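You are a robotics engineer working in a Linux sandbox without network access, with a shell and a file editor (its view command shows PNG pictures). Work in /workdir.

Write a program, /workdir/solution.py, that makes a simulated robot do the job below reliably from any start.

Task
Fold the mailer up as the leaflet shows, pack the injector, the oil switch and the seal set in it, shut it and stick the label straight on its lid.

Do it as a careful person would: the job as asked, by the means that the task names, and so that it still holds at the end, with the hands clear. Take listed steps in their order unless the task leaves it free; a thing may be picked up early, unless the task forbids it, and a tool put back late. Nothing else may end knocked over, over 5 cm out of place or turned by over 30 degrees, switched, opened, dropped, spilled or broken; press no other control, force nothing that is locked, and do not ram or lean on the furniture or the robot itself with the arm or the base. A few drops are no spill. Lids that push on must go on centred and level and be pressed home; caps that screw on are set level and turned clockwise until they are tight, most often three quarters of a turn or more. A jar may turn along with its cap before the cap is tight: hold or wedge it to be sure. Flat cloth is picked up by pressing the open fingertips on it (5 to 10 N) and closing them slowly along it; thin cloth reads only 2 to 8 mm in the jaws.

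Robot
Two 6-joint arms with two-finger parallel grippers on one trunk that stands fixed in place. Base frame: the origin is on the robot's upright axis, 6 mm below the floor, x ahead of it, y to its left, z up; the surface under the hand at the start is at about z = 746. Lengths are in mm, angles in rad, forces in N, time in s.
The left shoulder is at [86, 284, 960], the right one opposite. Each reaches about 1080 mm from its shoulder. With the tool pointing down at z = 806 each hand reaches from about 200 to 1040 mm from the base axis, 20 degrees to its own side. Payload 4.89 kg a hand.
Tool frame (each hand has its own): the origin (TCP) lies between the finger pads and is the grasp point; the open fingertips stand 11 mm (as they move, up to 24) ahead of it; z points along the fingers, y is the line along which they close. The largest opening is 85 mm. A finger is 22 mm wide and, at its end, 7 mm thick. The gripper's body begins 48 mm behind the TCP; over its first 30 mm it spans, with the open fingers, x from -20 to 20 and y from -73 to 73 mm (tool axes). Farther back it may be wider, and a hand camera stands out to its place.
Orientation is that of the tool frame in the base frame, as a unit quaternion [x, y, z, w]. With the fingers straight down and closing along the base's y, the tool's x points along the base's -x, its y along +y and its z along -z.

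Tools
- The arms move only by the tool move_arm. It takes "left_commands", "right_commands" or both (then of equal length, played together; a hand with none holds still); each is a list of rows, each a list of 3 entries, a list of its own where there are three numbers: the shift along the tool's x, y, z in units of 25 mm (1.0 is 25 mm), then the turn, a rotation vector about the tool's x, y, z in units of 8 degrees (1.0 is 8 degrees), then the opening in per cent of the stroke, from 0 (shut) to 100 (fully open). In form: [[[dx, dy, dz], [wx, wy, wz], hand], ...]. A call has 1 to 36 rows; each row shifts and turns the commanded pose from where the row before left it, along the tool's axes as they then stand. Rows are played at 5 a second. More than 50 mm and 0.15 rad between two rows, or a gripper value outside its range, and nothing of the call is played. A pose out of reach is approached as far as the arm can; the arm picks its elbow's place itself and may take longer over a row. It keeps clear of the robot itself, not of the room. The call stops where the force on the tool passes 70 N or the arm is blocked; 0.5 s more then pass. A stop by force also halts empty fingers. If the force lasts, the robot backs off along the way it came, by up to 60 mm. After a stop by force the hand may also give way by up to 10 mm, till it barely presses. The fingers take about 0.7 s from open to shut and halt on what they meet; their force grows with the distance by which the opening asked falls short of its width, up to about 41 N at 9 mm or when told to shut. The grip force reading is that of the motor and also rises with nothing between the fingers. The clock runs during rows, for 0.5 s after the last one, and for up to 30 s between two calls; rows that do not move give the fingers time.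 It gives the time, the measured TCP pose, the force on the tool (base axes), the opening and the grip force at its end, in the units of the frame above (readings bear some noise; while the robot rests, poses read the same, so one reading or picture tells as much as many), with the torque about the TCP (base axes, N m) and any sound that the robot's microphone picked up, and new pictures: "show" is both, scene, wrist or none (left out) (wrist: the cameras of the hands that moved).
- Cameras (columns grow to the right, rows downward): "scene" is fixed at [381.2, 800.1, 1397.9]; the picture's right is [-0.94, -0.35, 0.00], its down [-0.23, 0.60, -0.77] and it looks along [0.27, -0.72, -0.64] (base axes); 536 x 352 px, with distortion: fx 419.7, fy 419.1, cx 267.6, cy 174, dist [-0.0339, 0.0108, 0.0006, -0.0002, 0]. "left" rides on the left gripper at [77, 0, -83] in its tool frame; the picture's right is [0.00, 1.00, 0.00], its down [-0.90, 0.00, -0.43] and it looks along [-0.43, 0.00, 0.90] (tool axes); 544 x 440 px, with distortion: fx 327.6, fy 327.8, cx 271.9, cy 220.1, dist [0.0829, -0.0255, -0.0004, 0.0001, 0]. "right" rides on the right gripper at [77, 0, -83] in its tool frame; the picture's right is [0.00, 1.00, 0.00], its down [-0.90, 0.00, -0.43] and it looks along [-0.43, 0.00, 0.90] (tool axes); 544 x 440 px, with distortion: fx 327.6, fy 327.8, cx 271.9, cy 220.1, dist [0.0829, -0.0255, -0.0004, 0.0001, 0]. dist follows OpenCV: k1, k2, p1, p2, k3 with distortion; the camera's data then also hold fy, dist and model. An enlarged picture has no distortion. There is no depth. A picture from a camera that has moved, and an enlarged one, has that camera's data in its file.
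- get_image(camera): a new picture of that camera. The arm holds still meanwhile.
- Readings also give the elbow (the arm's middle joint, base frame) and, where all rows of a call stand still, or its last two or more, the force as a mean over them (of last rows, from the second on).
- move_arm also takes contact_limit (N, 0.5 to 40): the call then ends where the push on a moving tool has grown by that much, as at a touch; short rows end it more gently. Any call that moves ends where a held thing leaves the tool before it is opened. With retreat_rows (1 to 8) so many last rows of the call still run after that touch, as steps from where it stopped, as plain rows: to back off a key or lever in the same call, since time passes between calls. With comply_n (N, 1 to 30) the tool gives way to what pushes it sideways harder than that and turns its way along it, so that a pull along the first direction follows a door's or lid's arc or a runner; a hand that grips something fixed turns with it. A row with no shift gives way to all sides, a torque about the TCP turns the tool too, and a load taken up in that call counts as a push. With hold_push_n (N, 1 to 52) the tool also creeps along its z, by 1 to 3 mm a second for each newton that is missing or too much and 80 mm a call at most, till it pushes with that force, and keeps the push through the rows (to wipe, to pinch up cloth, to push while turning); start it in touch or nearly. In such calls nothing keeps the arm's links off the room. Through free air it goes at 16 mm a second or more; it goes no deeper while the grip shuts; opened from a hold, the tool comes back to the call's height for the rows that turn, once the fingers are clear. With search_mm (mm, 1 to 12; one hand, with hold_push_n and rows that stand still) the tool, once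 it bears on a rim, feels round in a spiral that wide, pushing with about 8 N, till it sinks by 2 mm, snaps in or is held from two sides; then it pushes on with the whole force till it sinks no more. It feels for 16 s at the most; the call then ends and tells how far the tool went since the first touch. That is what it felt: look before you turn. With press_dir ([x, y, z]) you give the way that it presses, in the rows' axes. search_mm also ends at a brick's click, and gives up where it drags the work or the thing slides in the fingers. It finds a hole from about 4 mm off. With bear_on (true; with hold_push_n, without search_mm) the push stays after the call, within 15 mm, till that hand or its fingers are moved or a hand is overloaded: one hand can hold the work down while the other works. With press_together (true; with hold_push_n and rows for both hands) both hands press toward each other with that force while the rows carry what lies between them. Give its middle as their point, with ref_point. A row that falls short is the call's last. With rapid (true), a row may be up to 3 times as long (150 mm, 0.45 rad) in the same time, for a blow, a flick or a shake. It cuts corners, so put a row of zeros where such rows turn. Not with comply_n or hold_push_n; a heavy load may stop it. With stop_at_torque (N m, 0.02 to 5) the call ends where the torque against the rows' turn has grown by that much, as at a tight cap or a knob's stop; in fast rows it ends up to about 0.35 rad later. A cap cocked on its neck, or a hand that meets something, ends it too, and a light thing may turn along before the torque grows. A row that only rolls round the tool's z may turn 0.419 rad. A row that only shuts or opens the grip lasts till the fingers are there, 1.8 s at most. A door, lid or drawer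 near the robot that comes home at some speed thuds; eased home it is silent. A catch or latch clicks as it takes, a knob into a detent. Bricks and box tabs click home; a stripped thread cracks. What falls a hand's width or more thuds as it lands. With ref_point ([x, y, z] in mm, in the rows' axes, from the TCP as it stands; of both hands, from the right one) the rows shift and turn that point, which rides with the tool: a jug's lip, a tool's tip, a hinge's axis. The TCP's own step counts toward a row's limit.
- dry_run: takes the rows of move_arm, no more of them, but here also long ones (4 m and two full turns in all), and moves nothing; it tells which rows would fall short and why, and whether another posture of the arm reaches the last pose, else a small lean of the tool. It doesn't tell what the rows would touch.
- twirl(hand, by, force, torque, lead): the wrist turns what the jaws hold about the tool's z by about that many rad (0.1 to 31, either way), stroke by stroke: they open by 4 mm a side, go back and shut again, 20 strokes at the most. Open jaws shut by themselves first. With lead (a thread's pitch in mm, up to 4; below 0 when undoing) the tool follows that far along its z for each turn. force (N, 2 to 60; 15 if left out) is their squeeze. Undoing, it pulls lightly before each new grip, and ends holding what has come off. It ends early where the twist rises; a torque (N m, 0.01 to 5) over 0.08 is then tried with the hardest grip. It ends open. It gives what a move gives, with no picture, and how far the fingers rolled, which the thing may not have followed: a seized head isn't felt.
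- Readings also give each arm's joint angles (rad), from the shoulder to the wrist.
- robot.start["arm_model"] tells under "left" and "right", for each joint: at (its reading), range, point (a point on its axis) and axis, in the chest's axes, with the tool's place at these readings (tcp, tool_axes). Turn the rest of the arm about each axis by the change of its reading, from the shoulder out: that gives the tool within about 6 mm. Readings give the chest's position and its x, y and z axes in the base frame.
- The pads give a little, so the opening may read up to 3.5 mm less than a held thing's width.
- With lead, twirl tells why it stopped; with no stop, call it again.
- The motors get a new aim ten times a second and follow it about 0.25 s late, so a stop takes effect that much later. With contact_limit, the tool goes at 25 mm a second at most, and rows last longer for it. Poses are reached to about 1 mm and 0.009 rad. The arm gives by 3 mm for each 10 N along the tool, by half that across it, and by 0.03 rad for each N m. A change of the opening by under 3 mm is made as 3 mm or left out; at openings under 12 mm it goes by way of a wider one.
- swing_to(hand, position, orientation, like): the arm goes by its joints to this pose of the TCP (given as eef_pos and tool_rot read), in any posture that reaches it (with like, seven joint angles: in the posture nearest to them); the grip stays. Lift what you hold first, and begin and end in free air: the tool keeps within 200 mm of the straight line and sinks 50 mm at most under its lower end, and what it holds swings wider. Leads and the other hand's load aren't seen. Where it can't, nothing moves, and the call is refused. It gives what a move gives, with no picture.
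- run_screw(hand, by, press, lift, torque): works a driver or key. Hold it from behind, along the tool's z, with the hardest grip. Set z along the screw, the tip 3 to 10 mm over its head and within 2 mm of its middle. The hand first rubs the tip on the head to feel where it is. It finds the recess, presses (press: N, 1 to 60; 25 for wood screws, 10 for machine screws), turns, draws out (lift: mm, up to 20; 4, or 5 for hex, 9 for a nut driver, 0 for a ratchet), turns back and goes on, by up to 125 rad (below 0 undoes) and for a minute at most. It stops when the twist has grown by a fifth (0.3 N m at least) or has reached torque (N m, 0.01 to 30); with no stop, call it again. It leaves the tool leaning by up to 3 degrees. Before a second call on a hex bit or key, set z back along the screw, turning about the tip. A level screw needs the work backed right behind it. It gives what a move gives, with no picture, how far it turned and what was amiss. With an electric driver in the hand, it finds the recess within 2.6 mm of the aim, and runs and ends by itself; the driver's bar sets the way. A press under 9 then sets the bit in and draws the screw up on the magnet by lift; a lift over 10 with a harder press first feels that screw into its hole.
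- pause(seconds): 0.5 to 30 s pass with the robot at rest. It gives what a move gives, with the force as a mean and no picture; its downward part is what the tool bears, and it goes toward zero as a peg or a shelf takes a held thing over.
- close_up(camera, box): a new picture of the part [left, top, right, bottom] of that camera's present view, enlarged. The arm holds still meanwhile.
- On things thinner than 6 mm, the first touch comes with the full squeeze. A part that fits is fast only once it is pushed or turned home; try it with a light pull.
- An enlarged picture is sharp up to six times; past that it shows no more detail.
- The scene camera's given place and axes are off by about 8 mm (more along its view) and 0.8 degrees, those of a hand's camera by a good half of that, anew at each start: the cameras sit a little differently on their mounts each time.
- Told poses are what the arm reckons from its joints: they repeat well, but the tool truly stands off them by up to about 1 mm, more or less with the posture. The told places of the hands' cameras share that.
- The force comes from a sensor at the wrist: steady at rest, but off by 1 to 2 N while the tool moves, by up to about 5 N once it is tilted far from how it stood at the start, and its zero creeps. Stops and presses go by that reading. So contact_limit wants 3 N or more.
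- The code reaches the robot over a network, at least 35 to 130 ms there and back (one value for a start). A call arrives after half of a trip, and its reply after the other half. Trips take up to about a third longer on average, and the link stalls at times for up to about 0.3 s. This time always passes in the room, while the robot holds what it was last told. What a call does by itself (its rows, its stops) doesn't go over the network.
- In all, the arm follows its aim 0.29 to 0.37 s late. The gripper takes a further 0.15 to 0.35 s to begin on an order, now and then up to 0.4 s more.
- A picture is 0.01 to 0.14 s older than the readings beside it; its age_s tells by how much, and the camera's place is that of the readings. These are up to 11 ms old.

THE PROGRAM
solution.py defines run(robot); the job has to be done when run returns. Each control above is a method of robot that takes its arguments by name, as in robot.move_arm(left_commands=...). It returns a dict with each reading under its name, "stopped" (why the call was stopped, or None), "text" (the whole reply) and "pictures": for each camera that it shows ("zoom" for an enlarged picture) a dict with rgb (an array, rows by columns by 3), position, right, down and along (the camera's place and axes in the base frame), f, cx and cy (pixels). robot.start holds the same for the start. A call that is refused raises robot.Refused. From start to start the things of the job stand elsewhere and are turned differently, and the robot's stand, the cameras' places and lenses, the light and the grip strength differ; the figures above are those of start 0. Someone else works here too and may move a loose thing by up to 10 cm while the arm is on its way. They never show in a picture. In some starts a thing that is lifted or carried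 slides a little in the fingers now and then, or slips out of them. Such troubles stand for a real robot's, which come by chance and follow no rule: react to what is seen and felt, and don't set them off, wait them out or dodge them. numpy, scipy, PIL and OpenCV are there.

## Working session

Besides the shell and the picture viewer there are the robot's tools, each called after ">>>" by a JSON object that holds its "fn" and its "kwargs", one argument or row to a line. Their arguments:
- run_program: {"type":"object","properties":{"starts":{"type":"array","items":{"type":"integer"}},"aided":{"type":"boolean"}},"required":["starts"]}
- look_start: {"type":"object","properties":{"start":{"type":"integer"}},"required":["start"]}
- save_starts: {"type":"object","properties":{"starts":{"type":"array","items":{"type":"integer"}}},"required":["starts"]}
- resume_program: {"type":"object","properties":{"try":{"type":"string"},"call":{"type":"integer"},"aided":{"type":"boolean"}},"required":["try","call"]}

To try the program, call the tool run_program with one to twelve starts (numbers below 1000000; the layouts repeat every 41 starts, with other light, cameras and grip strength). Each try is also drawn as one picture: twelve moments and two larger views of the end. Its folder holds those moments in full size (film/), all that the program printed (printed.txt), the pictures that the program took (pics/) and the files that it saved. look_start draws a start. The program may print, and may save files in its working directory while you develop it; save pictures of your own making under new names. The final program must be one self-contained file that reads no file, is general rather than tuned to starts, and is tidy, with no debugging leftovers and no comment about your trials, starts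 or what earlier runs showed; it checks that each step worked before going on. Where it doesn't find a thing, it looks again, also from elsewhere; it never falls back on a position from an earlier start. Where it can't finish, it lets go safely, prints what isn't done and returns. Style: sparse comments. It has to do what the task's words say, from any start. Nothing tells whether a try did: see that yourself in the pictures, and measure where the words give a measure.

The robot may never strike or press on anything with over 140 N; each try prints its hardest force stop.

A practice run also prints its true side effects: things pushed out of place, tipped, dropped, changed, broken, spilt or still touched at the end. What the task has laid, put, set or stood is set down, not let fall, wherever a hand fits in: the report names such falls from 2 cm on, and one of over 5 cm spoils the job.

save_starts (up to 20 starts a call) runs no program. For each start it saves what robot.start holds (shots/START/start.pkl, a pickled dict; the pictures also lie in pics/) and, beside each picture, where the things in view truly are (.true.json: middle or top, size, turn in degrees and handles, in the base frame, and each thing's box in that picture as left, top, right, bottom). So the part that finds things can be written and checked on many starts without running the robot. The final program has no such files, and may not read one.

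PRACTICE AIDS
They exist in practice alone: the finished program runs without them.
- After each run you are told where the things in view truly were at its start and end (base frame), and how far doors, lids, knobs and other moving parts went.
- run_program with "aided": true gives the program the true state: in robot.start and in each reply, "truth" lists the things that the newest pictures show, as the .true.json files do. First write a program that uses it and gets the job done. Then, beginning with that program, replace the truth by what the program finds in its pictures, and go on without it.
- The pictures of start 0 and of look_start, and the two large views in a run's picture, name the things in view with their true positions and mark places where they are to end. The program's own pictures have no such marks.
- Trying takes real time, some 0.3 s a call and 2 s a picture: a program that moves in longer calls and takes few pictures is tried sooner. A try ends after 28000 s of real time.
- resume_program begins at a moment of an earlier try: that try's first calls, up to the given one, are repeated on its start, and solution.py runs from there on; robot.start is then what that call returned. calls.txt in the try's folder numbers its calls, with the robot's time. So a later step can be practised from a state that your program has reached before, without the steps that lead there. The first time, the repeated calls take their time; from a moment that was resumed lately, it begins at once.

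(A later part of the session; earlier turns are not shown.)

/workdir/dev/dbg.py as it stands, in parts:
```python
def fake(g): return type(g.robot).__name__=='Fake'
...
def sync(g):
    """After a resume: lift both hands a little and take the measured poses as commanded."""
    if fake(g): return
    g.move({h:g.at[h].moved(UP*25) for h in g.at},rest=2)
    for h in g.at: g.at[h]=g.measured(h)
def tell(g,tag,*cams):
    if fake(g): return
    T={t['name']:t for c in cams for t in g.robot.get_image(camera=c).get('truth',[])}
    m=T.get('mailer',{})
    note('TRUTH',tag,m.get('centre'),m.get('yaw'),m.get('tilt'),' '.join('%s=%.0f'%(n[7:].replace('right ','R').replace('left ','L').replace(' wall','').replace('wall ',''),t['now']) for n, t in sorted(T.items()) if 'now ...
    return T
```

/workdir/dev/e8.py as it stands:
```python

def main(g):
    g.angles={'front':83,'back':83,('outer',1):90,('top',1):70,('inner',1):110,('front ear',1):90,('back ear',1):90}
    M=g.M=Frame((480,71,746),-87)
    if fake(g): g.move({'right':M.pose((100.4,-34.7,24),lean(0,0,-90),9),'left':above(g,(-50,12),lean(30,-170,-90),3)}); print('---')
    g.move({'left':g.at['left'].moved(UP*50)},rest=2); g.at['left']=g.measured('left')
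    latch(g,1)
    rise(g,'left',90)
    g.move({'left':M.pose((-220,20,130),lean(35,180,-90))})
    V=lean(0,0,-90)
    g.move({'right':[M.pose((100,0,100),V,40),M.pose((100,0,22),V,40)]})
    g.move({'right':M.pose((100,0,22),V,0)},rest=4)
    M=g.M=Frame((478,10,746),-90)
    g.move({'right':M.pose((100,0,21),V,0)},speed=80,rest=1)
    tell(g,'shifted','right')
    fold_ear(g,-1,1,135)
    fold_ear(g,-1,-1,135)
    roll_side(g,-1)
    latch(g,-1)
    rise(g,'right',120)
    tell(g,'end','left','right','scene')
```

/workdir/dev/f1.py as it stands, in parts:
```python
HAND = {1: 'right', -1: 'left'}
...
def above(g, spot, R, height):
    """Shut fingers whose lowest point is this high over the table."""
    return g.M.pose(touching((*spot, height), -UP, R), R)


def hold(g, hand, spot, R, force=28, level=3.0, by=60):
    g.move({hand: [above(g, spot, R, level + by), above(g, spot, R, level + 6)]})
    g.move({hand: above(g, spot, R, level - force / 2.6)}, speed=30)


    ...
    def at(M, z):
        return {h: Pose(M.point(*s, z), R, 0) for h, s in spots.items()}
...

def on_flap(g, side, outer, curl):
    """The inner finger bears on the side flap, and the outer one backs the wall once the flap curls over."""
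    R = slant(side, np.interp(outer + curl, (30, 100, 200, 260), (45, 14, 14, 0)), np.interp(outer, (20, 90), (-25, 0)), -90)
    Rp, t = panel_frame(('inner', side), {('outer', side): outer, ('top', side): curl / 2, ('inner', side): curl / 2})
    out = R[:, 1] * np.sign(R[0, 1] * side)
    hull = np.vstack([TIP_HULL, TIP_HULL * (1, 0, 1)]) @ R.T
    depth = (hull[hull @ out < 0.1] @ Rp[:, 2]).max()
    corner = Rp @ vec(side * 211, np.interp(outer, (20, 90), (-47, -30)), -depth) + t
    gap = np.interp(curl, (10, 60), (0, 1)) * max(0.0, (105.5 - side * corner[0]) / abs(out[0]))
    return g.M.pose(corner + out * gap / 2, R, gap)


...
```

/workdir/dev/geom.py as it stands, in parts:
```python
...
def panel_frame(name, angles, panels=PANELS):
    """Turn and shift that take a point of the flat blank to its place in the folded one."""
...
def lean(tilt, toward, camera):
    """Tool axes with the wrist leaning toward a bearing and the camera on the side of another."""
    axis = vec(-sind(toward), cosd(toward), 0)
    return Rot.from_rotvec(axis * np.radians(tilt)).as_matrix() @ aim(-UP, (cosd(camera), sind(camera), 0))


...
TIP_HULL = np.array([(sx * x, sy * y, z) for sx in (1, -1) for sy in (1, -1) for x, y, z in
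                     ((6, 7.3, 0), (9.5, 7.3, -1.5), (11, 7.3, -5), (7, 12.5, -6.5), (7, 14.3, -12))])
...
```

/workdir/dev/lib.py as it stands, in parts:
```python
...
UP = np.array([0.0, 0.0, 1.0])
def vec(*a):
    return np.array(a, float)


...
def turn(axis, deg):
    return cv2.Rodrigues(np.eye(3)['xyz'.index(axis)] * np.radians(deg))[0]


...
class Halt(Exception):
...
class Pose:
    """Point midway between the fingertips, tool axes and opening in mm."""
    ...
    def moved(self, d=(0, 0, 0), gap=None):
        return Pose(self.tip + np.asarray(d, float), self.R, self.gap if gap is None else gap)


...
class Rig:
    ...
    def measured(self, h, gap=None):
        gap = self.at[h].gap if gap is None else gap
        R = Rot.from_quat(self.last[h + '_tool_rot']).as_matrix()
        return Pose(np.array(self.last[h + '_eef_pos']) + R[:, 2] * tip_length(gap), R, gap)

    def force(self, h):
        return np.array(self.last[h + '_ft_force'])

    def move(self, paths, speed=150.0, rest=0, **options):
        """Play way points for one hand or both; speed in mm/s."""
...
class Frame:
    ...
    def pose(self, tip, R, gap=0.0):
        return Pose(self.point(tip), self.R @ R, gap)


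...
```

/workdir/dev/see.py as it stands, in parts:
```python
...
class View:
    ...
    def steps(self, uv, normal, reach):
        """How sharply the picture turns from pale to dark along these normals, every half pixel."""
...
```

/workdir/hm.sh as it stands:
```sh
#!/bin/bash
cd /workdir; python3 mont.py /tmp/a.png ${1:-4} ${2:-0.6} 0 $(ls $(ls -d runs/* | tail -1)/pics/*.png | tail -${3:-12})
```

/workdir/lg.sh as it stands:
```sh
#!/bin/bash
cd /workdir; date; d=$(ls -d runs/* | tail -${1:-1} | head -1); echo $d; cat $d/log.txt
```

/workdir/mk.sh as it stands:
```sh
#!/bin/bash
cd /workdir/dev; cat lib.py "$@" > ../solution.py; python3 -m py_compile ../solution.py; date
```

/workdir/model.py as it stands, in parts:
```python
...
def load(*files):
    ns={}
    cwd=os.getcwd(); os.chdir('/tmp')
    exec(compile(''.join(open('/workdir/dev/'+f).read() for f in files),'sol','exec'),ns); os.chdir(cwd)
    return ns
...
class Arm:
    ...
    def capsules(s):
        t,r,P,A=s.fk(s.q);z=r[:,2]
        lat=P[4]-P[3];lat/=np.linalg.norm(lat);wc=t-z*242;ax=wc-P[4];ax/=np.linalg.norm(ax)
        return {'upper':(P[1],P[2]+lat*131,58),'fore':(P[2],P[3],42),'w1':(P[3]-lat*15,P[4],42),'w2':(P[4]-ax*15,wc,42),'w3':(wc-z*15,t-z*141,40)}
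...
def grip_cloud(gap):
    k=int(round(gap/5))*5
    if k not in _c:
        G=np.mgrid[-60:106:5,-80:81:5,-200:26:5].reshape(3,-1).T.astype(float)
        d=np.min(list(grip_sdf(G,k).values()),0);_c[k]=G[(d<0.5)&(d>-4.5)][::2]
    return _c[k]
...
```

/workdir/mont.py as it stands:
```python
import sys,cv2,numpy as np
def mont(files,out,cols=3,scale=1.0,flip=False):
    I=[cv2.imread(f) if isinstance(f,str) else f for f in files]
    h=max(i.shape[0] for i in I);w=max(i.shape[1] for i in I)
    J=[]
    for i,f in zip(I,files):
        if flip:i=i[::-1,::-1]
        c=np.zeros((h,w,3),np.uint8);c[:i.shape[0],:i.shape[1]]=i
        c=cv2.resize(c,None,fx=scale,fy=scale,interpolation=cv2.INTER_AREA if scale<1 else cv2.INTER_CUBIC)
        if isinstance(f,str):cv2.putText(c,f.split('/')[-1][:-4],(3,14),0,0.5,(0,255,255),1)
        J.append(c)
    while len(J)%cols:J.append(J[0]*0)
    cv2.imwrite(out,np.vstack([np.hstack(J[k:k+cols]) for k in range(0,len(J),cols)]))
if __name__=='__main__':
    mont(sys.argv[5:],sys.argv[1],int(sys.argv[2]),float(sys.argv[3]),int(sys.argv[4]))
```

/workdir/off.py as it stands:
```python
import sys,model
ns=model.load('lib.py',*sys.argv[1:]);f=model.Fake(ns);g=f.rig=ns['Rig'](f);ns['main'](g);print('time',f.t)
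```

View /tmp/a.png

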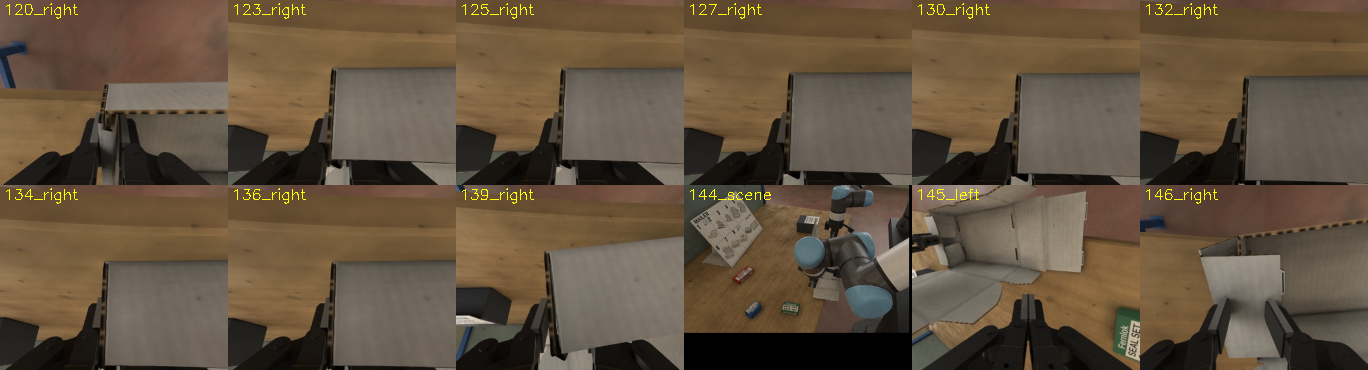

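```bash
cd /workdir && python3 - <<'E'
s=open('/workdir/dev/f1.py').read()
i=s.index("def on_flap")
s=s[:i]+'''def tilted(side, out, forward):
    """Tool axes with the camera toward the robot, leaning outward from the mailer and then toward the robot."""
    return turn('y', side * out) @ turn('x', forward) @ lean(0, 0, -90)


def on_flap(g, side, outer, curl):
    """The inner finger bears on the side flap, and the outer one backs the wall once the flap curls over."""
    total = outer + curl
    R = tilted(side, np.interp(total, (30, 100, 200, 260), (45, 14, 14, 0)), np.interp(total, (30, 100, 220), (0, 15, 38)))
    Rp, t = panel_frame(('inner', side), {('outer', side): outer, ('top', side): curl / 2, ('inner', side): curl / 2})
    out = R[:, 1] * np.sign(R[0, 1] * side)
    hull = np.vstack([TIP_HULL, TIP_HULL * (1, 0, 1)]) @ R.T
    depth = (hull[hull @ out < 0.1] @ Rp[:, 2]).max()
    corner = Rp @ vec(side * np.interp(total, (100, 260), (211, 201)), np.interp(total, (30, 100, 220), (-45, -15, 32)), -depth) + t
    gap = np.interp(curl, (10, 60), (0, 1)) * max(0.0, (105.5 - side * corner[0]) / abs(out[0]))
    return g.M.pose(corner + out * gap / 2, R, gap)


def roll_side(g, side):
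    hand = HAND[side]
    M = g.M
    R = tilted(side, 45, 0)
    g.move({hand: [M.pose((side * 260, -62, 60), R), M.pose((side * 255, -60, -26), R)]})
    g.move({hand: M.pose((side * 224, -50, -26), R)}, speed=60)
    def go(steps, **k):
        o, c = steps[-1]
        g.angles.update({('outer', side): o, ('top', side): c / 2, ('inner', side): c / 2})
        g.move({hand: [on_flap(g, side, o, c) for o, c in steps]}, **k)
    go([(o, min(o, 10)) for o in range(0, 91, 15)], speed=80)
    tell(g, 'raised', hand)
    go([(90, c) for c in (30, 50, 70, 90, 105, 120, 135, 150, 165, 176)], speed=50)
    tell(g, 'rolled', hand)


def latch(g, side):
    hand = HAND[side]
    M = g.M
    R = tilted(side, 0, 38)
    g.move({hand: M.pose((side * 100, 32, 30), R, 8)}, rest=4)
    tell(g, 'light', hand)
    clicks = 0
    for z in (20, 15, 11, 7, 3, 0):
        g.move({hand: M.pose((side * 100, 32, z), R, 8)}, speed=20, rest=1)
        clicks += g.last['text'].count('click')
        tell(g, 'press', hand)
        if g.force(hand)[2] > 45: break
    g.move({hand: [M.pose((side * 100, 32, 24), R, 8), M.pose((side * 100, 32, 30), R, 30)]}, rest=2)
    if clicks < 2: raise Halt('no click')
    g.move({hand: g.at[hand].moved(-g.at[hand].R[:, 2] * 90)})
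    tell(g, 'off', hand)
'''
open('/workdir/dev/f1.py','w').write(s)
s=open('/workdir/dev/e8.py').read()
s=s.replace("""    if fake(g): g.move({'right':M.pose((100.4,-34.7,24),lean(0,0,-90),9),'left':above(g,(-50,12),lean(30,-170,-90),3)}); print('---')
    g.move({'left':g.at['left'].moved(UP*50)},rest=2); g.at['left']=g.measured('left')
""","""    if fake(g): g.move({'right':M.pose((200,10,60),lean(0,0,-90)),'left':M.pose((-200,10,110),lean(0,0,-90))}); print('---')
    sync(g)
    hold(g,'left',(-50,12),lean(30,-170,-90),by=90)
    roll_side(g,1)
""").replace(",('outer',1):90,('top',1):70,('inner',1):110","").replace("(100,0,22)","(100,0,28)").replace("(100,0,21)","(100,0,27)")
open('/workdir/dev/e8.py','w').write(s)
E
python3 off.py geom.py f1.py dbg.py e8.py | grep -v latch| cut -c1-150;  ./mk.sh geom.py f1.py dbg.py e8.py
```

```text
---
roll_side:4<main:6 (9) r TABLE -12@8
roll_side:5<main:6 (3) r TABLE -12@0
go:3<roll_side:10 (14) r KNUCKLE/inner+ 0@0; r TABLE -5@0
go:3<roll_side:12 (15) r LINK/outer+ 2@14; r LINK/top+ 2@14; r LINK/inner+ 4@14
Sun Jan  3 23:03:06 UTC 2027Traceback (most recent call last):
  File "/workdir/off.py", line 2, in <module>
    ns=model.load('lib.py',*sys.argv[1:]);f=model.Fake(ns);g=f.rig=ns['Rig'](f);ns['main'](g);print('time',f.t)
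                                                                                ~~~~~~~~~~^^^
  File "sol", line 489, in main
  File "sol", line 458, in latch
Halt: no click
```

```bash
cd /workdir && sed -i 's/(30, 100, 220), (0, 15, 38)/(30, 100, 220), (18, 18, 38)/; s/R = tilted(side, 45, 0)/R = tilted(side, 45, 18)/; s/if clicks < 2: raise/if clicks < 2 and not fake(g): raise/' dev/f1.py; python3 off.py geom.py f1.py dbg.py e8.py | grep -v latch| cut -c1-150;  ./mk.sh geom.py f1.py dbg.py e8.py; sed -n 76,80p runs/021_start0/calls.txt
```

```text
---
roll_side:4<main:6 (10) r JOINT2 8@6
go:3<roll_side:10 (14) r KNUCKLE/inner+ -2@0
go:3<roll_side:12 (16) r LINK/outer+ 2@15; r LINK/top+ 2@15; r LINK/inner+ 4@15
main:12 (6) r KNUCKLE/outer+ 4@1; r KNUCKLE/top+ 3@1; r KNUCKLE/inner+ 3@1
main:14 (5) r KNUCKLE/top+ 2@2; r KNUCKLE/inner+ 2@2; r KNUCKLE/outer+ 3@3
fold_ear:4<main:17 (9) l JOINT2 5@5
fold_ear:6<main:17 (32) l JOINT2 10@0; l LINK/back ear- 3@10
fold_ear:9<main:17 (6) l LINK/back ear- 3@0
roll_side:4<main:18 (7) l JOINT2 4@4
roll_side:5<main:18 (3) l JOINT2 5@0
go:3<roll_side:10 (14) l JOINT2 6@3; l KNUCKLE/inner- -2@0
go:3<roll_side:12 (16) l LINK/outer- 2@15; l LINK/top- 2@15; l LINK/inner- 4@15
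time 85.00000000000001
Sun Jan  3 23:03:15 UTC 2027
76 152.7 s move_arm
77 152.8 s get_image
78 152.9 s get_image
79 154.2 s move_arm
80 156.7 s move_arm
```

>>> {"fn": "resume_program", "kwargs": {
  "try": "021_start0",
  "call": 79,
  "aided": true
}}

```text
start 0: the program ran to its end; ended at 242 s after 68 calls; force stops 0; side effects: sk mailer right side is still touched; sk mailer right inner is still touched; picture: runs/025_start0/film.png
truly, at the start (base frame, mm): mailer middle [641.0, 50.0, 747.0], turned -84.0 degrees; injector middle [866.0, 302.0, 757.0], turned -101.0 degrees; mailer inside top [645.0, 50.0, 749.0], turned -84.0 degrees; oil switch middle [706.0, 466.0, 762.0], turned 77.0 degrees; seal set middle [565.0, 402.0, 757.0], turned -169.0 degrees; label middle [681.0, -267.0, 821.0], turned -83.0 degrees; mailer right inner wall middle [662.0, -151.0, 747.0], turned to 0.0 degrees (shut 90.0, open 0.0); mailer right wall top middle [659.0, -117.0, 747.0], turned to 0.0 degrees (shut 90.0, open 0.0); label feeder middle [717.0, -262.0, 783.0], turned -83.0 degrees; mailer right outer wall middle [655.0, -84.0, 747.0], turned to 0.0 degrees (shut 90.0, open 0.0); mailer right front ear middle [564.0, -87.0, 747.0], turned to -0.0 degrees (shut 90.0, open 0.0); mailer right back ear middle [745.0, -68.0, 747.0], turned to 0.0 degrees (shut 90.0, open 0.0); mailer front wall middle [550.0, 40.0, 747.0], turned to 0.0 degrees (shut 90.0, open 0.0); mailer right lid wing middle [836.0, -45.0, 747.0], turned to 0.0 degrees (shut 90.0, open 0.0); mailer back wall middle [733.0, 59.0, 747.0], turned to -0.0 degrees (shut 90.0, open 0.0); mailer left inner wall middle [620.0, 250.0, 747.0], turned to 0.0 degrees (shut 90.0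, open 0.0)
truly, at the end (base frame, mm): mailer middle [475.0, 10.0, 748.0], turned -90.0 degrees; injector middle [866.0, 302.0, 757.0], turned -101.0 degrees; mailer inside top [479.0, 10.0, 749.0], turned -90.0 degrees; oil switch middle [706.0, 466.0, 762.0], turned 77.0 degrees; seal set middle [565.0, 402.0, 757.0], turned -169.0 degrees; label middle [681.0, -267.0, 821.0], turned -83.0 degrees; mailer right wall top middle [474.0, -90.0, 809.0], turned to 87.6 degrees (shut 90.0, open 0.0); mailer right inner wall middle [474.0, -87.0, 779.0], turned to 92.9 degrees (shut 90.0, open 0.0); mailer right outer wall middle [474.0, -94.0, 778.0], turned to 89.8 degrees (shut 90.0, open 0.0); mailer right back ear middle [509.0, -90.0, 778.0], turned to 89.6 degrees (shut 90.0, open 0.0); mailer right front ear middle [439.0, -90.0, 778.0], turned to 89.6 degrees (shut 90.0, open 0.0); mailer right lid wing middle [536.0, -105.0, 870.0], turned to 0.5 degrees (shut 90.0, open 0.0); mailer left lid wing middle [537.0, 124.0, 870.0], turned to -1.2 degrees (shut 90.0, open 0.0); mailer back wall middle [537.0, 10.0, 778.0], turned to 88.1 degrees (shut 90.0, open 0.0); mailer front wall middle [412.0, 10.0, 778.0], turned to 88.1 degrees (shut 90.0, open 0.0); mailer lid middle [537.0, 10.0, 868.0], turned to 3.3 degrees (shut 90.0, open 0.0)
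truly, parts that move: mailer right inner wall turns from 90 (shut) to 0 (open) degrees: 0 at the start, 0 to 112.5 on the way, 92.9 at the end; mailer right wall top turns from 90 (shut) to 0 (open) degrees: 0 at the start, -0.1 to 88.9 on the way, 87.6 at the end; mailer right outer wall turns from 90 (shut) to 0 (open) degrees: 0 at the start, 0 to 90.3 on the way, 89.8 at the end; mailer right front ear turns from 90 (shut) to 0 (open) degrees: -0 at the start, -27.9 to 137.6 on the way, 89.6 at the end; mailer right back ear turns from 90 (shut) to 0 (open) degrees: 0 at the start, -18.7 to 144.6 on the way, 89.6 at the end; mailer front wall turns from 90 (shut) to 0 (open) degrees: 0 at the start, 0 to 146.7 on the way, 88.1 at the end; mailer right lid wing turns from 90 (shut) to 0 (open) degrees: 0 at the start, 0 to 0.5 on the way, 0.5 at the end; mailer back wall turns from 90 (shut) to 0 (open) degrees: -0 at the start, -0 to 144.3 on the way, 88.1 at the end
```

```bash
cd /workdir && ./lg.sh | grep -B1 -E "TRUTH|HALT" | grep -v '^--' | cut -c1-170; ./hm.sh 6 0.42 30
```

```text
t=166.7 | r 107.3,-15.4,109.9 e 0.6,-0.4,-0.7 0.3d F 1.4,1.1,-0.2 g 0.0
TRUTH raised [477.0, 70.0, 747.0] -88.0 0 back=80 front=81 Lback ear=-7 Lfront ear=-13 Rfront ear=89 Rinner=6 Router=87 Rtop=7
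t=170.8 | r 97.3,32.6,38.1 e -1.6,0.6,5.1 0.7d F -3.1,-1.1,10.9 g 15.2
TRUTH rolled [478.0, 71.0, 747.0] -88.0 0 back=82 front=82 Lback ear=-7 Rback ear=91 Rfront ear=91 Rinner=103 Router=90 Rtop=67
t=172.6 | r 100.5,32.8,32.9 e 0.5,0.8,2.9 0.6d F 2.4,0.1,7.3 g 9.7
TRUTH light [478.0, 71.0, 747.0] -88.0 0 back=83 front=83 Lback ear=-7 Rback ear=90 Rfront ear=90 Rinner=111 Router=90 Rtop=69
t=174.2 | r 100.5,32.4,22.4 e 0.5,0.4,2.4 0.6d F 1.8,0.4,6.6 g 9.7
TRUTH press [478.0, 71.0, 747.0] -88.0 0 back=83 front=83 Lback ear=-7 Rback ear=90 Rfront ear=90 Rinner=112 Router=90 Rtop=68
t=175.8 | r 100.4,32.7,17.8 e 0.4,0.7,2.8 0.6d F 2.4,0.5,6.6 g 9.7
TRUTH press [478.0, 71.0, 747.0] -88.0 0 back=83 front=83 Lback ear=-7 Rback ear=90 Rfront ear=90 Rinner=112 Router=90 Rtop=68
t=177.0 | r 100.3,32.8,16.5 e 0.3,0.8,5.5 0.5d F 3.1,0.2,13.1 g 9.7
TRUTH press [478.0, 71.0, 747.0] -88.0 0 back=83 front=83 Lback ear=-7 Rback ear=90 Rfront ear=90 Rinner=112 Router=90 Rtop=68
t=178.2 | r 100.5,32.4,15.4 e 0.5,0.4,8.4 0.4d F 3.6,0.1,21.7 g 9.2
TRUTH press [478.0, 71.0, 747.0] -88.0 0 back=83 front=83 Lback ear=-7 Rback ear=90 Rfront ear=90 Rinner=109 Router=90 Rtop=71
t=179.5 | r 100.1,32.2,14.5 e 0.1,0.2,11.5 0.6d F 4.0,0.3,28.8 g 9.2
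TRUTH press [478.0, 71.0, 747.0] -88.0 0 back=84 front=84 Lback ear=-7 Rback ear=90 Rfront ear=90 Rinner=102 Router=90 Rtop=79
t=180.7 | r 100.3,32.1,13.1 e 0.3,0.1,13.1 0.8d F 4.9,0.1,33.7 g 9.2 heard: click, click
TRUTH press [478.0, 71.0, 747.0] -88.0 0 back=88 front=88 Lback ear=-7 Rback ear=90 Rfront ear=90 Rinner=92 Router=90 Rtop=89
t=183.8 | r 100.2,-23.4,100.4 e 0.2,0.0,-0.5 0.2d F 0.7,0.6,-0.9 g 29.9
TRUTH off [478.0, 71.0, 747.0] -88.0 0 back=88 front=88 Lback ear=-7 Lfront ear=-13 Louter=1 Rfront ear=90 Rinner=92 Router=90 Rtop=88
t=194.4 | r 100.6,0.2,27.4 e 0.6,0.2,0.4 0.2d F 0.4,0.6,3.1 g 9.7
TRUTH shifted [475.0, 10.0, 748.0] -90.0 0 back=88 front=88 lid=3 Rback ear=90 Rfront ear=90 Rinner=93 Router=90 Rtop=88
t=204.1 | l -77.1,25.0,15.3 e -0.5,-0.1,0.2 0.4d F -0.2,2.2,-1.3 g 0.0
TRUTH ear held [475.0, 10.0, 748.0] -90.0 0 Lback ear=137 Lfront ear=-13 Rback ear=90 Rfront ear=90 Rinner=93 Router=90 Rtop=88
t=207.5 | l -182.2,40.1,69.3 e -0.7,0.0,0.6 0.4d F 1.4,2.3,-1.8 g 0.0
TRUTH ear [475.0, 10.0, 748.0] -90.0 0 Lback ear=78 Llid wing=-1 Rback ear=90 Rfront ear=90 Rinner=93 Router=90 Rtop=88
t=216.6 | l -105.9,-48.3,80.1 e -27.3,-23.5,64.9 0.6d F 0.9,1.8,-1.0 g 0.0
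TRUTH ear held [475.0, 10.0, 748.0] -90.0 0 Lback ear=78 Lfront ear=-13 Llid wing=-1 Rback ear=90 Rfront ear=90 Rinner=93 Router=90 Rtop=88
t=220.0 | l -196.3,-65.4,143.0 e -28.4,-22.9,64.4 0.6d F 0.2,1.3,-0.9 g 0.0
TRUTH ear [475.0, 10.0, 748.0] -90.0 0 back=88 front=88 Lfront ear=-13 lid=3 Rback ear=90 Rfront ear=90 Rinner=93 Router=90 Rtop=88
t=226.5 | l -167.9,-48.8,223.3 e -61.2,-33.8,112.6 0.2d F -0.6,1.4,0.2 g 0.0
TRUTH raised [475.0, 10.0, 748.0] -90.0 0 back=88 front=88 Llid wing=-1 lid=3 Rback ear=90 Rfront ear=90 Rinner=93 Router=90 Rtop=88
t=230.5 | l -159.1,-1.6,145.0 e -60.1,-33.6,111.9 0.6d F -0.3,1.7,0.8 g 13.6
TRUTH rolled [475.0, 10.0, 748.0] -90.0 0 back=88 front=88 Llid wing=-1 lid=3 Rback ear=90 Rfront ear=90 Rinner=93 Router=90 Rtop=88
t=232.3 | l -160.0,-1.2,141.8 e -60.0,-33.2,111.8 0.7d F -0.5,1.6,1.3 g 7.1
TRUTH light [475.0, 10.0, 748.0] -90.0 0 back=88 front=88 Llid wing=-1 lid=3 Rback ear=90 Rfront ear=90 Rinner=93 Router=90 Rtop=88
t=234.0 | l -160.3,-1.4,131.7 e -60.3,-33.4,111.7 0.7d F -0.1,2.1,1.1 g 7.1
TRUTH press [475.0, 10.0, 748.0] -90.0 0 back=88 front=88 Llid wing=-1 lid=3 Rback ear=90 Rfront ear=90 Rinner=93 Router=90 Rtop=88
t=235.4 | l -160.2,-1.5,127.0 e -60.2,-33.5,112.0 0.7d F -0.6,1.8,1.2 g 7.1
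TRUTH press [475.0, 10.0, 748.0] -90.0 0 back=88 front=88 Lfront ear=-13 Llid wing=-1 Rback ear=90 Rfront ear=90 Rinner=93 Router=90 Rtop=88
t=236.6 | l -159.9,-1.4,122.9 e -59.9,-33.4,111.9 0.7d F 0.2,1.1,2.2 g 7.1
TRUTH press [475.0, 10.0, 748.0] -90.0 0 back=88 front=88 Lfront ear=-13 Llid wing=-1 Rback ear=90 Rfront ear=90 Rinner=93 Router=90 Rtop=88
t=237.9 | l -160.1,-1.3,118.7 e -60.1,-33.3,111.7 0.7d F -0.6,2.2,1.7 g 7.1
TRUTH press [475.0, 10.0, 748.0] -90.0 0 back=88 front=88 Lfront ear=-13 Llid wing=-1 Rback ear=90 Rfront ear=90 Rinner=93 Router=90 Rtop=88
t=239.1 | l -159.8,-1.5,114.7 e -59.8,-33.5,111.7 0.7d F -0.6,2.1,1.9 g 7.1
TRUTH press [475.0, 10.0, 748.0] -90.0 0 back=88 front=88 Lfront ear=-13 Llid wing=-1 Rback ear=90 Rfront ear=90 Rinner=93 Router=90 Rtop=88
t=240.4 | l -160.0,-1.3,111.8 e -60.0,-33.3,111.8 0.7d F -0.3,1.8,0.7 g 7.1
TRUTH press [475.0, 10.0, 748.0] -90.0 0 back=88 front=88 Lfront ear=-13 Llid wing=-1 Rback ear=90 Rfront ear=90 Rinner=93 Router=90 Rtop=88
t=242.0 | l -160.4,-1.4,142.2 e -60.4,-33.4,112.2 0.7d F 0.3,2.0,1.9 g 29.9
HALT no click
TRUTH  [475.0, 10.0, 748.0] -90.0 0 {'right wall top': 87.6, 'right inner wall': 92.9, 'right outer wall': 89.8, 'right back ear': 89.6, 'right front ear': 89.6, 'left li
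```

View /tmp/a.png

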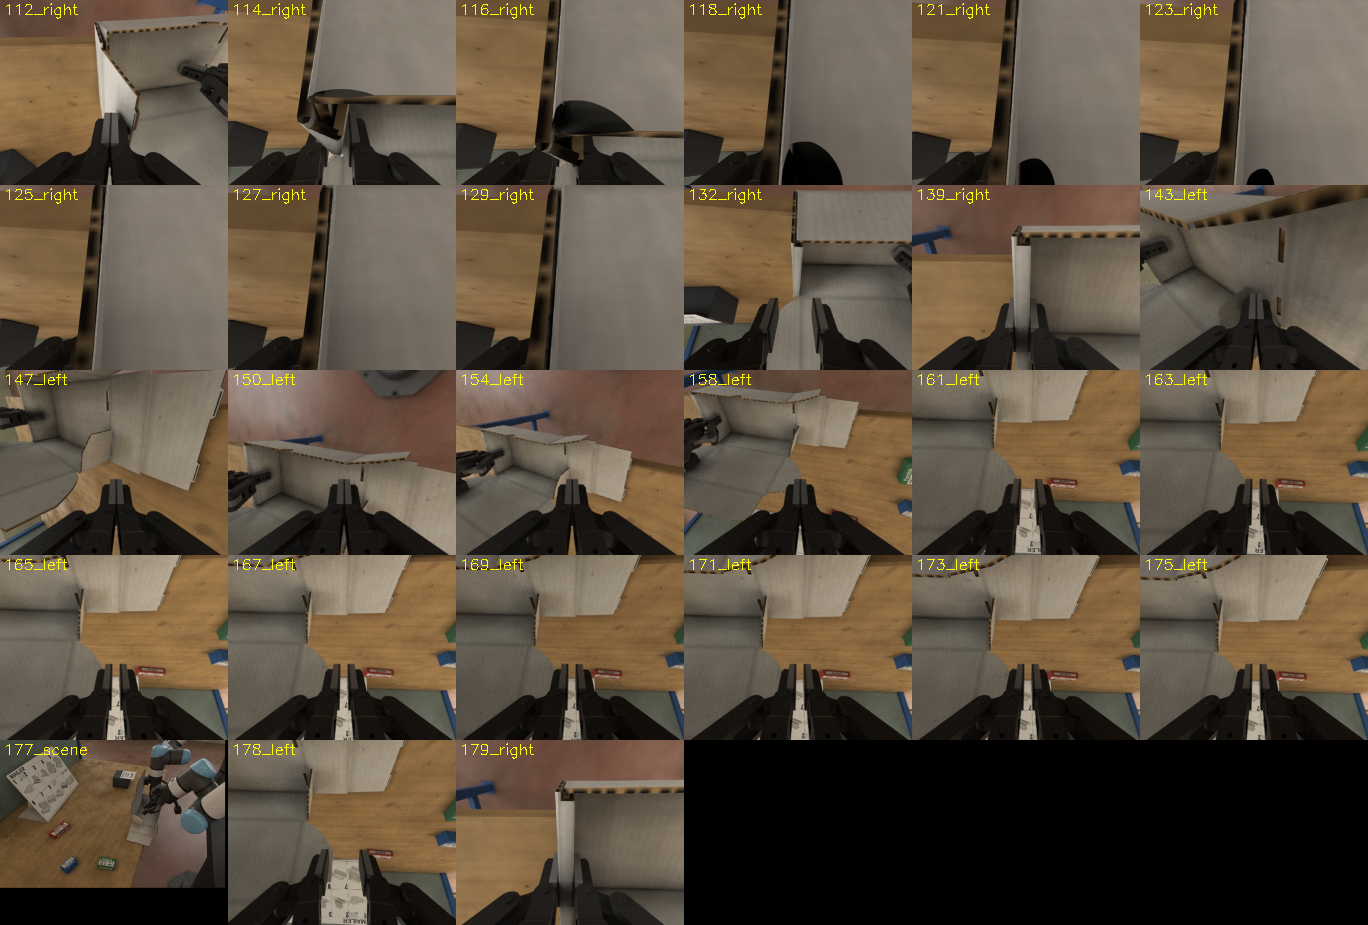

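```bash
cd /workdir && ./lg.sh | grep -E "t=(209|210|22[1-3])" | cut -c1-330; python3 -c "
import model,numpy as np
a=model.Arm('left');print(np.degrees(a.rng).round(0).tolist());print(a.P.round(0).tolist())"
```

```text
t=209.5 | l -155.1,-109.9,81.3 e -28.0,-23.5,64.8 0.4d F -0.2,2.3,-0.1 g 0.0 left hand out of reach, approached as far as the arm can: row 6 (row 6: the arm would meet the robot's body; short by 4.0 mm and 0.017 rad)
t=222.0 | l -285.2,-84.2,85.8 e -30.2,-24.2,111.8 0.6d F 0.4,2.6,0.1 g 0.0 left hand out of reach, approached as far as the arm can: row 6 (row 6: the arm would meet the robot's body; short by 19.0 mm and 0.0 rad)
t=222.9 | l -284.1,-83.8,85.7 e -60.1,-33.8,111.7 0.6d F 0.6,2.7,0.0 g 0.0 left hand out of reach, approached as far as the arm can: row 1 (row 1: the arm would meet the robot's body; short by 10.0 mm and 0.0 rad)
[[-170.0, 170.0], [-95.0, 112.0], [2.0, 164.0], [-66.0, 273.0], [-170.0, 170.0], [-175.0, 175.0]]
[[60.0, 420.0, 960.0], [86.0, 284.0, 960.0], [43.0, 410.0, 1385.0], [425.0, 482.0, 1332.0], [448.0, 357.0, 1332.0], [546.0, 376.0, 1232.0]]
```

```bash
cd /workdir
cat > dev/e9.py <<'E'

import pickle
def main(g):
    out=[]
    for o in (0,20,35,50):
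      for f in (-15,0,20,38):
        for y,z in ((0,770),(120,770),(230,720),(330,800)):
            R=tilted(-1,o,f)
            t=[g.at['left']]+[Pose((x,y,z),R,85) for x in range(650,140,-25)]
            rows=[[(a.R.T @ (b.tcp - a.tcp) / 25).tolist(),(Rot.from_matrix(a.R.T @ b.R).as_rotvec(degrees=True) / 8).tolist(),100] for a, b in zip(t, t[1:])]
            r=g.robot.dry_run(left_commands=rows)
            out.append((o,f,y,z,r['text'],{k:v for k,v in r.items() if k not in('text','pictures')}))
    pickle.dump(out,open('dry.pkl','wb'))
E
./mk.sh geom.py f1.py dbg.py e9.py
```

```text
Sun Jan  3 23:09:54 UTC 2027
```

>>> {"fn": "run_program", "kwargs": {
  "starts": [0],
  "aided": true
}}

```text
start 0: the program ran to its end; ended at 7 s after 64 calls; force stops 0; side effects: none; picture: runs/026_start0/film.png
truly, at the start (base frame, mm): mailer middle [641.0, 50.0, 747.0], turned -84.0 degrees; injector middle [866.0, 302.0, 757.0], turned -101.0 degrees; mailer inside top [645.0, 50.0, 749.0], turned -84.0 degrees; oil switch middle [706.0, 466.0, 762.0], turned 77.0 degrees; seal set middle [565.0, 402.0, 757.0], turned -169.0 degrees; label middle [681.0, -267.0, 821.0], turned -83.0 degrees; mailer right inner wall middle [662.0, -151.0, 747.0], turned to 0.0 degrees (shut 90.0, open 0.0); mailer right wall top middle [659.0, -117.0, 747.0], turned to 0.0 degrees (shut 90.0, open 0.0); label feeder middle [717.0, -262.0, 783.0], turned -83.0 degrees; mailer right outer wall middle [655.0, -84.0, 747.0], turned to 0.0 degrees (shut 90.0, open 0.0); mailer right front ear middle [564.0, -87.0, 747.0], turned to -0.0 degrees (shut 90.0, open 0.0); mailer right back ear middle [745.0, -68.0, 747.0], turned to 0.0 degrees (shut 90.0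, open 0.0); mailer front wall middle [550.0, 40.0, 747.0], turned to 0.0 degrees (shut 90.0, open 0.0); mailer right lid wing middle [836.0, -45.0, 747.0], turned to 0.0 degrees (shut 90.0, open 0.0); mailer back wall middle [733.0, 59.0, 747.0], turned to -0.0 degrees (shut 90.0, open 0.0); mailer left inner wall middle [620.0, 250.0, 747.0], turned to 0.0 degrees (shut 90.0, open 0.0)
truly, at the end (base frame, mm): mailer middle [641.0, 50.0, 747.0], turned -84.0 degrees; injector middle [866.0, 302.0, 757.0], turned -101.0 degrees; mailer inside top [645.0, 50.0, 749.0], turned -84.0 degrees; oil switch middle [706.0, 466.0, 762.0], turned 77.0 degrees; seal set middle [565.0, 402.0, 757.0], turned -169.0 degrees; label middle [681.0, -267.0, 821.0], turned -83.0 degrees; mailer right inner wall middle [662.0, -151.0, 747.0], turned to 0.0 degrees (shut 90.0, open 0.0); mailer right wall top middle [659.0, -117.0, 747.0], turned to 0.0 degrees (shut 90.0, open 0.0); label feeder middle [717.0, -262.0, 783.0], turned -83.0 degrees; mailer right outer wall middle [655.0, -84.0, 747.0], turned to 0.0 degrees (shut 90.0, open 0.0); mailer right front ear middle [564.0, -87.0, 747.0], turned to -0.0 degrees (shut 90.0, open 0.0); mailer right back ear middle [745.0, -68.0, 747.0], turned to 0.0 degrees (shut 90.0, open 0.0); mailer front wall middle [550.0, 40.0, 747.0], turned to 0.0 degrees (shut 90.0, open 0.0); mailer right lid wing middle [836.0, -45.0, 747.0], turned to 0.0 degrees (shut 90.0, open 0.0); mailer back wall middle [733.0, 59.0, 747.0], turned to -0.0 degrees (shut 90.0, open 0.0); mailer left inner wall middle [620.0, 250.0, 747.0], turned to 0.0 degrees (shut 90.0, open 0.0)
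truly, parts that move: mailer right inner wall turns from 90 (shut) to 0 (open) degrees: 0 at the start, 0 to 0 on the way, 0 at the end; mailer right wall top turns from 90 (shut) to 0 (open) degrees: 0 at the start, 0 to 0 on the way, 0 at the end; mailer right outer wall turns from 90 (shut) to 0 (open) degrees: 0 at the start, 0 to 0 on the way, 0 at the end; mailer right front ear turns from 90 (shut) to 0 (open) degrees: -0 at the start, -0 to -0 on the way, -0 at the end; mailer right back ear turns from 90 (shut) to 0 (open) degrees: 0 at the start, 0 to 0 on the way, 0 at the end; mailer front wall turns from 90 (shut) to 0 (open) degrees: 0 at the start, 0 to 0 on the way, 0 at the end; mailer right lid wing turns from 90 (shut) to 0 (open) degrees: 0 at the start, 0 to 0 on the way, 0 at the end; mailer back wall turns from 90 (shut) to 0 (open) degrees: -0 at the start, -0 to -0 on the way, -0 at the end
```

```bash
cd /workdir && python3 -c "
import pickle,glob
d=pickle.load(open(sorted(glob.glob('runs/*/dry.pkl'))[-1],'rb'))
for i in (0,40): print(str(d[i])[:700])"
```

```text
(0, -15, 0, 770, "left hand would fall short: row 19, 20, 21 (row 19: the arm would meet the robot's body; short by 21.0 mm and 0.0 rad; no clear posture reaches the last pose from here)", {'stopped': None, 'left hand would fall short': "row 19, 20, 21 (row 19: the arm would meet the robot's body; short by 21.0 mm and 0.0 rad; no clear posture reaches the last pose from here)", 'truth': [{'name': 'mailer', 'centre': [641.0, 50.0, 747.0], 'size': [206.0, 123.0, 3.0], 'yaw': -84.0, 'tilt': 0, 'foot_top_z': [746.0, 749.0]}, {'name': 'injector', 'centre': [866.0, 302.0, 757.0], 'size': [105.0, 46.0, 22.0], 'yaw': -101.0, 'tilt': 0, 'foot_top_z': [746.0, 768.0]}, {'name': 'mailer inside',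 'top': 
(35, 20, 0, 770, "left hand would fall short: row 17, 18, 19, 20, 21 (row 17: the arm would meet the robot's body; short by 20.0 mm and 0.0 rad; no clear posture reaches the last pose from here)", {'stopped': None, 'left hand would fall short': "row 17, 18, 19, 20, 21 (row 17: the arm would meet the robot's body; short by 20.0 mm and 0.0 rad; no clear posture reaches the last pose from here)", 'truth': [{'name': 'mailer', 'centre': [641.0, 50.0, 747.0], 'size': [206.0, 123.0, 3.0], 'yaw': -84.0, 'tilt': 0, 'foot_top_z': [746.0, 749.0]}, {'name': 'injector', 'centre': [866.0, 302.0, 757.0], 'size': [105.0, 46.0, 22.0], 'yaw': -101.0, 'tilt': 0, 'foot_top_z': [746.0, 768.0]}, {'name': 'mailer 
```

```bash
cd /workdir && cat > /tmp/d.py <<'E'
import sys;sys.path.insert(0,'/workdir')
import pickle,glob,re,model,numpy as np
ns=model.load('lib.py','geom.py','f1.py')
d=pickle.load(open(sorted(glob.glob('/workdir/runs/*/dry.pkl'))[-1],'rb'));line=''
for i,(o,f,y,z,t,_) in enumerate(d):
    m=re.search(r'\(row (\d+): (.*?); short by ([\d.]+)',t)
    if not m: line+=' | none'
    else:
        x=650-25*(int(m[1])-1)+float(m[3]);a=model.Arm('left');R=ns['tilted'](-1,o,f)
        for xx in np.linspace(650,x,10): a.ik(ns['Pose']((xx,y,z),R,85).tcp,R)
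        C=a.capsules();w=ns['Pose']((x,y,z),R,85).tcp-R[:,2]*242
        line+=' | %d %s e%.0f wx%.0f'%(x,m[2][-4:],np.degrees(a.q[2]),w[0])
    if i%4==3: print(o,f,line);line=''
E
python3 /tmp/d.py
```

```text
0 -15  | 221 body e142 wx221 | 221 body e158 wx221 | 315 body e159 wx315 | 316 body e159 wx316
0 0  | 221 body e132 wx221 | 221 body e149 wx221 | 269 body e159 wx269 | 302 body e159 wx302
0 20  | 711  arm e57 wx711 | 221 body e136 wx221 | 239 body e151 wx239 | 255 body e159 wx255
0 38  | 768  arm e14 wx768 | 235 body e123 wx235 | 239 body e141 wx239 | 215 body e155 wx215
20 -15  | 253 body e144 wx169 | 291 body e159 wx207 | 385 body e160 wx301 | 417 body e159 wx333
20 0  | 253 body e135 wx166 | 253 body e153 wx166 | 345 body e159 wx258 | 405 body e159 wx318
20 20  | 253 body e121 wx172 | 253 body e140 wx172 | 263 body e156 wx182 | 356 body e159 wx275
20 38  | 252 body e106 wx184 | 252 body e127 wx184 | 257 body e145 wx189 | 255 body e159 wx187
35 -15  | 270 body e144 wx130 | 306 body e160 wx166 | 452 body e153 wx312 | 474 body e159 wx334
35 0  | 270 body e136 wx125 | 270 body e154 wx125 | 402 body e155 wx257 | 455 body e160 wx310
35 20  | 270 body e122 wx134 | 270 body e142 wx134 | 277 body e157 wx141 | 398 body e160 wx262
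35 38  | 318 der) e106 wx204 | 268 body e128 wx154 | 270 body e146 wx156 | 318 body e159 wx204
50 -15  | 430 body e133 wx243 | 441 body e146 wx254 | 486 body e147 wx299 | 509 body e157 wx322
50 0  | 286 body e135 wx92 | 287 body e152 wx93 | 481 body e145 wx287 | 497 body e156 wx303
50 20  | 284 body e123 wx102 | 284 body e142 wx102 | 475 body e138 wx293 | 432 body e156 wx250
50 38  | 426 der) e104 wx273 | 351 der) e127 wx198 | 448 body e133 wx295 | 340 body e158 wx187
```

```bash
cd /workdir && python3 - <<'E'
s=open('/tmp/d.py').read()
s=s.replace("line+=' | %d %s e%.0f wx%.0f'%(x,m[2][-4:],np.degrees(a.q[2]),w[0])","""P=a.fk(a.q)[2];D={k:min(model.seg(np.linspace(p,q,8),P[0]-[0,0,160],P[0]).min(),model.seg(np.linspace(p,q,8),P[0],P[1]).min())-r for k,(p,q,r) in C.items() if k[0]=='w'}
        G=model.grip_cloud(85)@R.T+ns['Pose']((x,y,z),R,85).tcp
        U=min(model.seg(np.linspace(p,q,8),*C['upper'][:2]).min()-r for k,(p,q,r) in C.items() if k in('w2','w3'))
        line+=' | e%.0f s%.0f u%.0f g%.0f'%(np.degrees(a.q[2]),min(D.values()),U,G[:,0].min()) if m[2][-4:]=='body' and np.degrees(a.q[2])<158.5 else ' | -'""")
open('/tmp/d.py','w').write(s)
E
python3 /tmp/d.py | tail -9
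```

```text
20 38  | e106 s436 u319 g157 | e127 s312 u257 g157 | e145 s195 u171 g162 | -
35 -15  | e144 s203 u184 g125 | - | e153 s123 u125 g307 | -
35 0  | e136 s252 u221 g123 | e154 s131 u120 g123 | e155 s114 u116 g255 | -
35 20  | e122 s339 u276 g127 | e142 s213 u187 g127 | e157 s113 u104 g134 | -
35 38  | - | e128 s302 u250 g141 | e146 s185 u164 g143 | -
50 -15  | e133 s268 u221 g252 | e146 s169 u139 g263 | e147 s127 u114 g308 | e157 s110 u103 g331
50 0  | e135 s263 u231 g106 | e152 s145 u142 g107 | e145 s157 u137 g301 | e156 s115 u93 g317
50 20  | e123 s335 u274 g109 | e142 s211 u187 g109 | e138 s215 u204 g300 | e156 s111 u95 g257
50 38  | - | - | e133 s257 u238 g294 | e158 s105 u98 g186
```

```bash
cd /workdir && python3 - <<'E'
s=open('/tmp/d.py').read()
s=s.replace("line+=' | e%.0f s%.0f u%.0f g%.0f'%(np.degrees(a.q[2]),min(D.values()),U,G[:,0].min()) if m[2][-4:]=='body' and np.degrees(a.q[2])<158.5 else ' | -'",
"""if m[2][-4:]=='body' and np.degrees(a.q[2])<158.5 and min(D.values())>125 and G[:,0].min()>200: print(o,f,y,np.degrees(a.q).round(0),'w1',P[3].round(0),P[4].round(0),'G-fore %.0f'%(model.seg(G,*C['fore'][:2]).min()-42),'G-w1 %.0f'%(model.seg(G,*C['w1'][:2]).min()-42))""").replace("    if i%4==3: print(o,f,line);line=''","")
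open('/tmp/d.py','w').write(s)
E
python3 /tmp/d.py | tail -9
```

```text
50 -15 0 [ 43.  48. 133. 230. 108. 118.] w1 [282. 203. 852.] [195. 110. 852.] G-fore 75 G-w1 35
50 -15 120 [ 24.  52. 146. 250.  94. 105.] w1 [249. 327. 849.] [197. 211. 849.] G-fore 77 G-w1 36
50 -15 230 [ -2.  67. 147. 264.  73.  88.] w1 [229. 420. 801.] [234. 293. 801.] G-fore 85 G-w1 38
50 0 230 [ 13.  63. 145. 256. 100.  98.] w1 [252. 368. 807.] [224. 245. 807.] G-fore 65 G-w1 35
50 20 230 [ 28.  57. 138. 233. 130. 113.] w1 [283. 292. 811.] [224. 181. 811.] G-fore 45 G-w1 30
50 38 230 [ 37.  53. 133. 198. 149. 138.] w1 [294. 234. 827.] [217. 133. 827.] G-fore 22 G-w1 19
```

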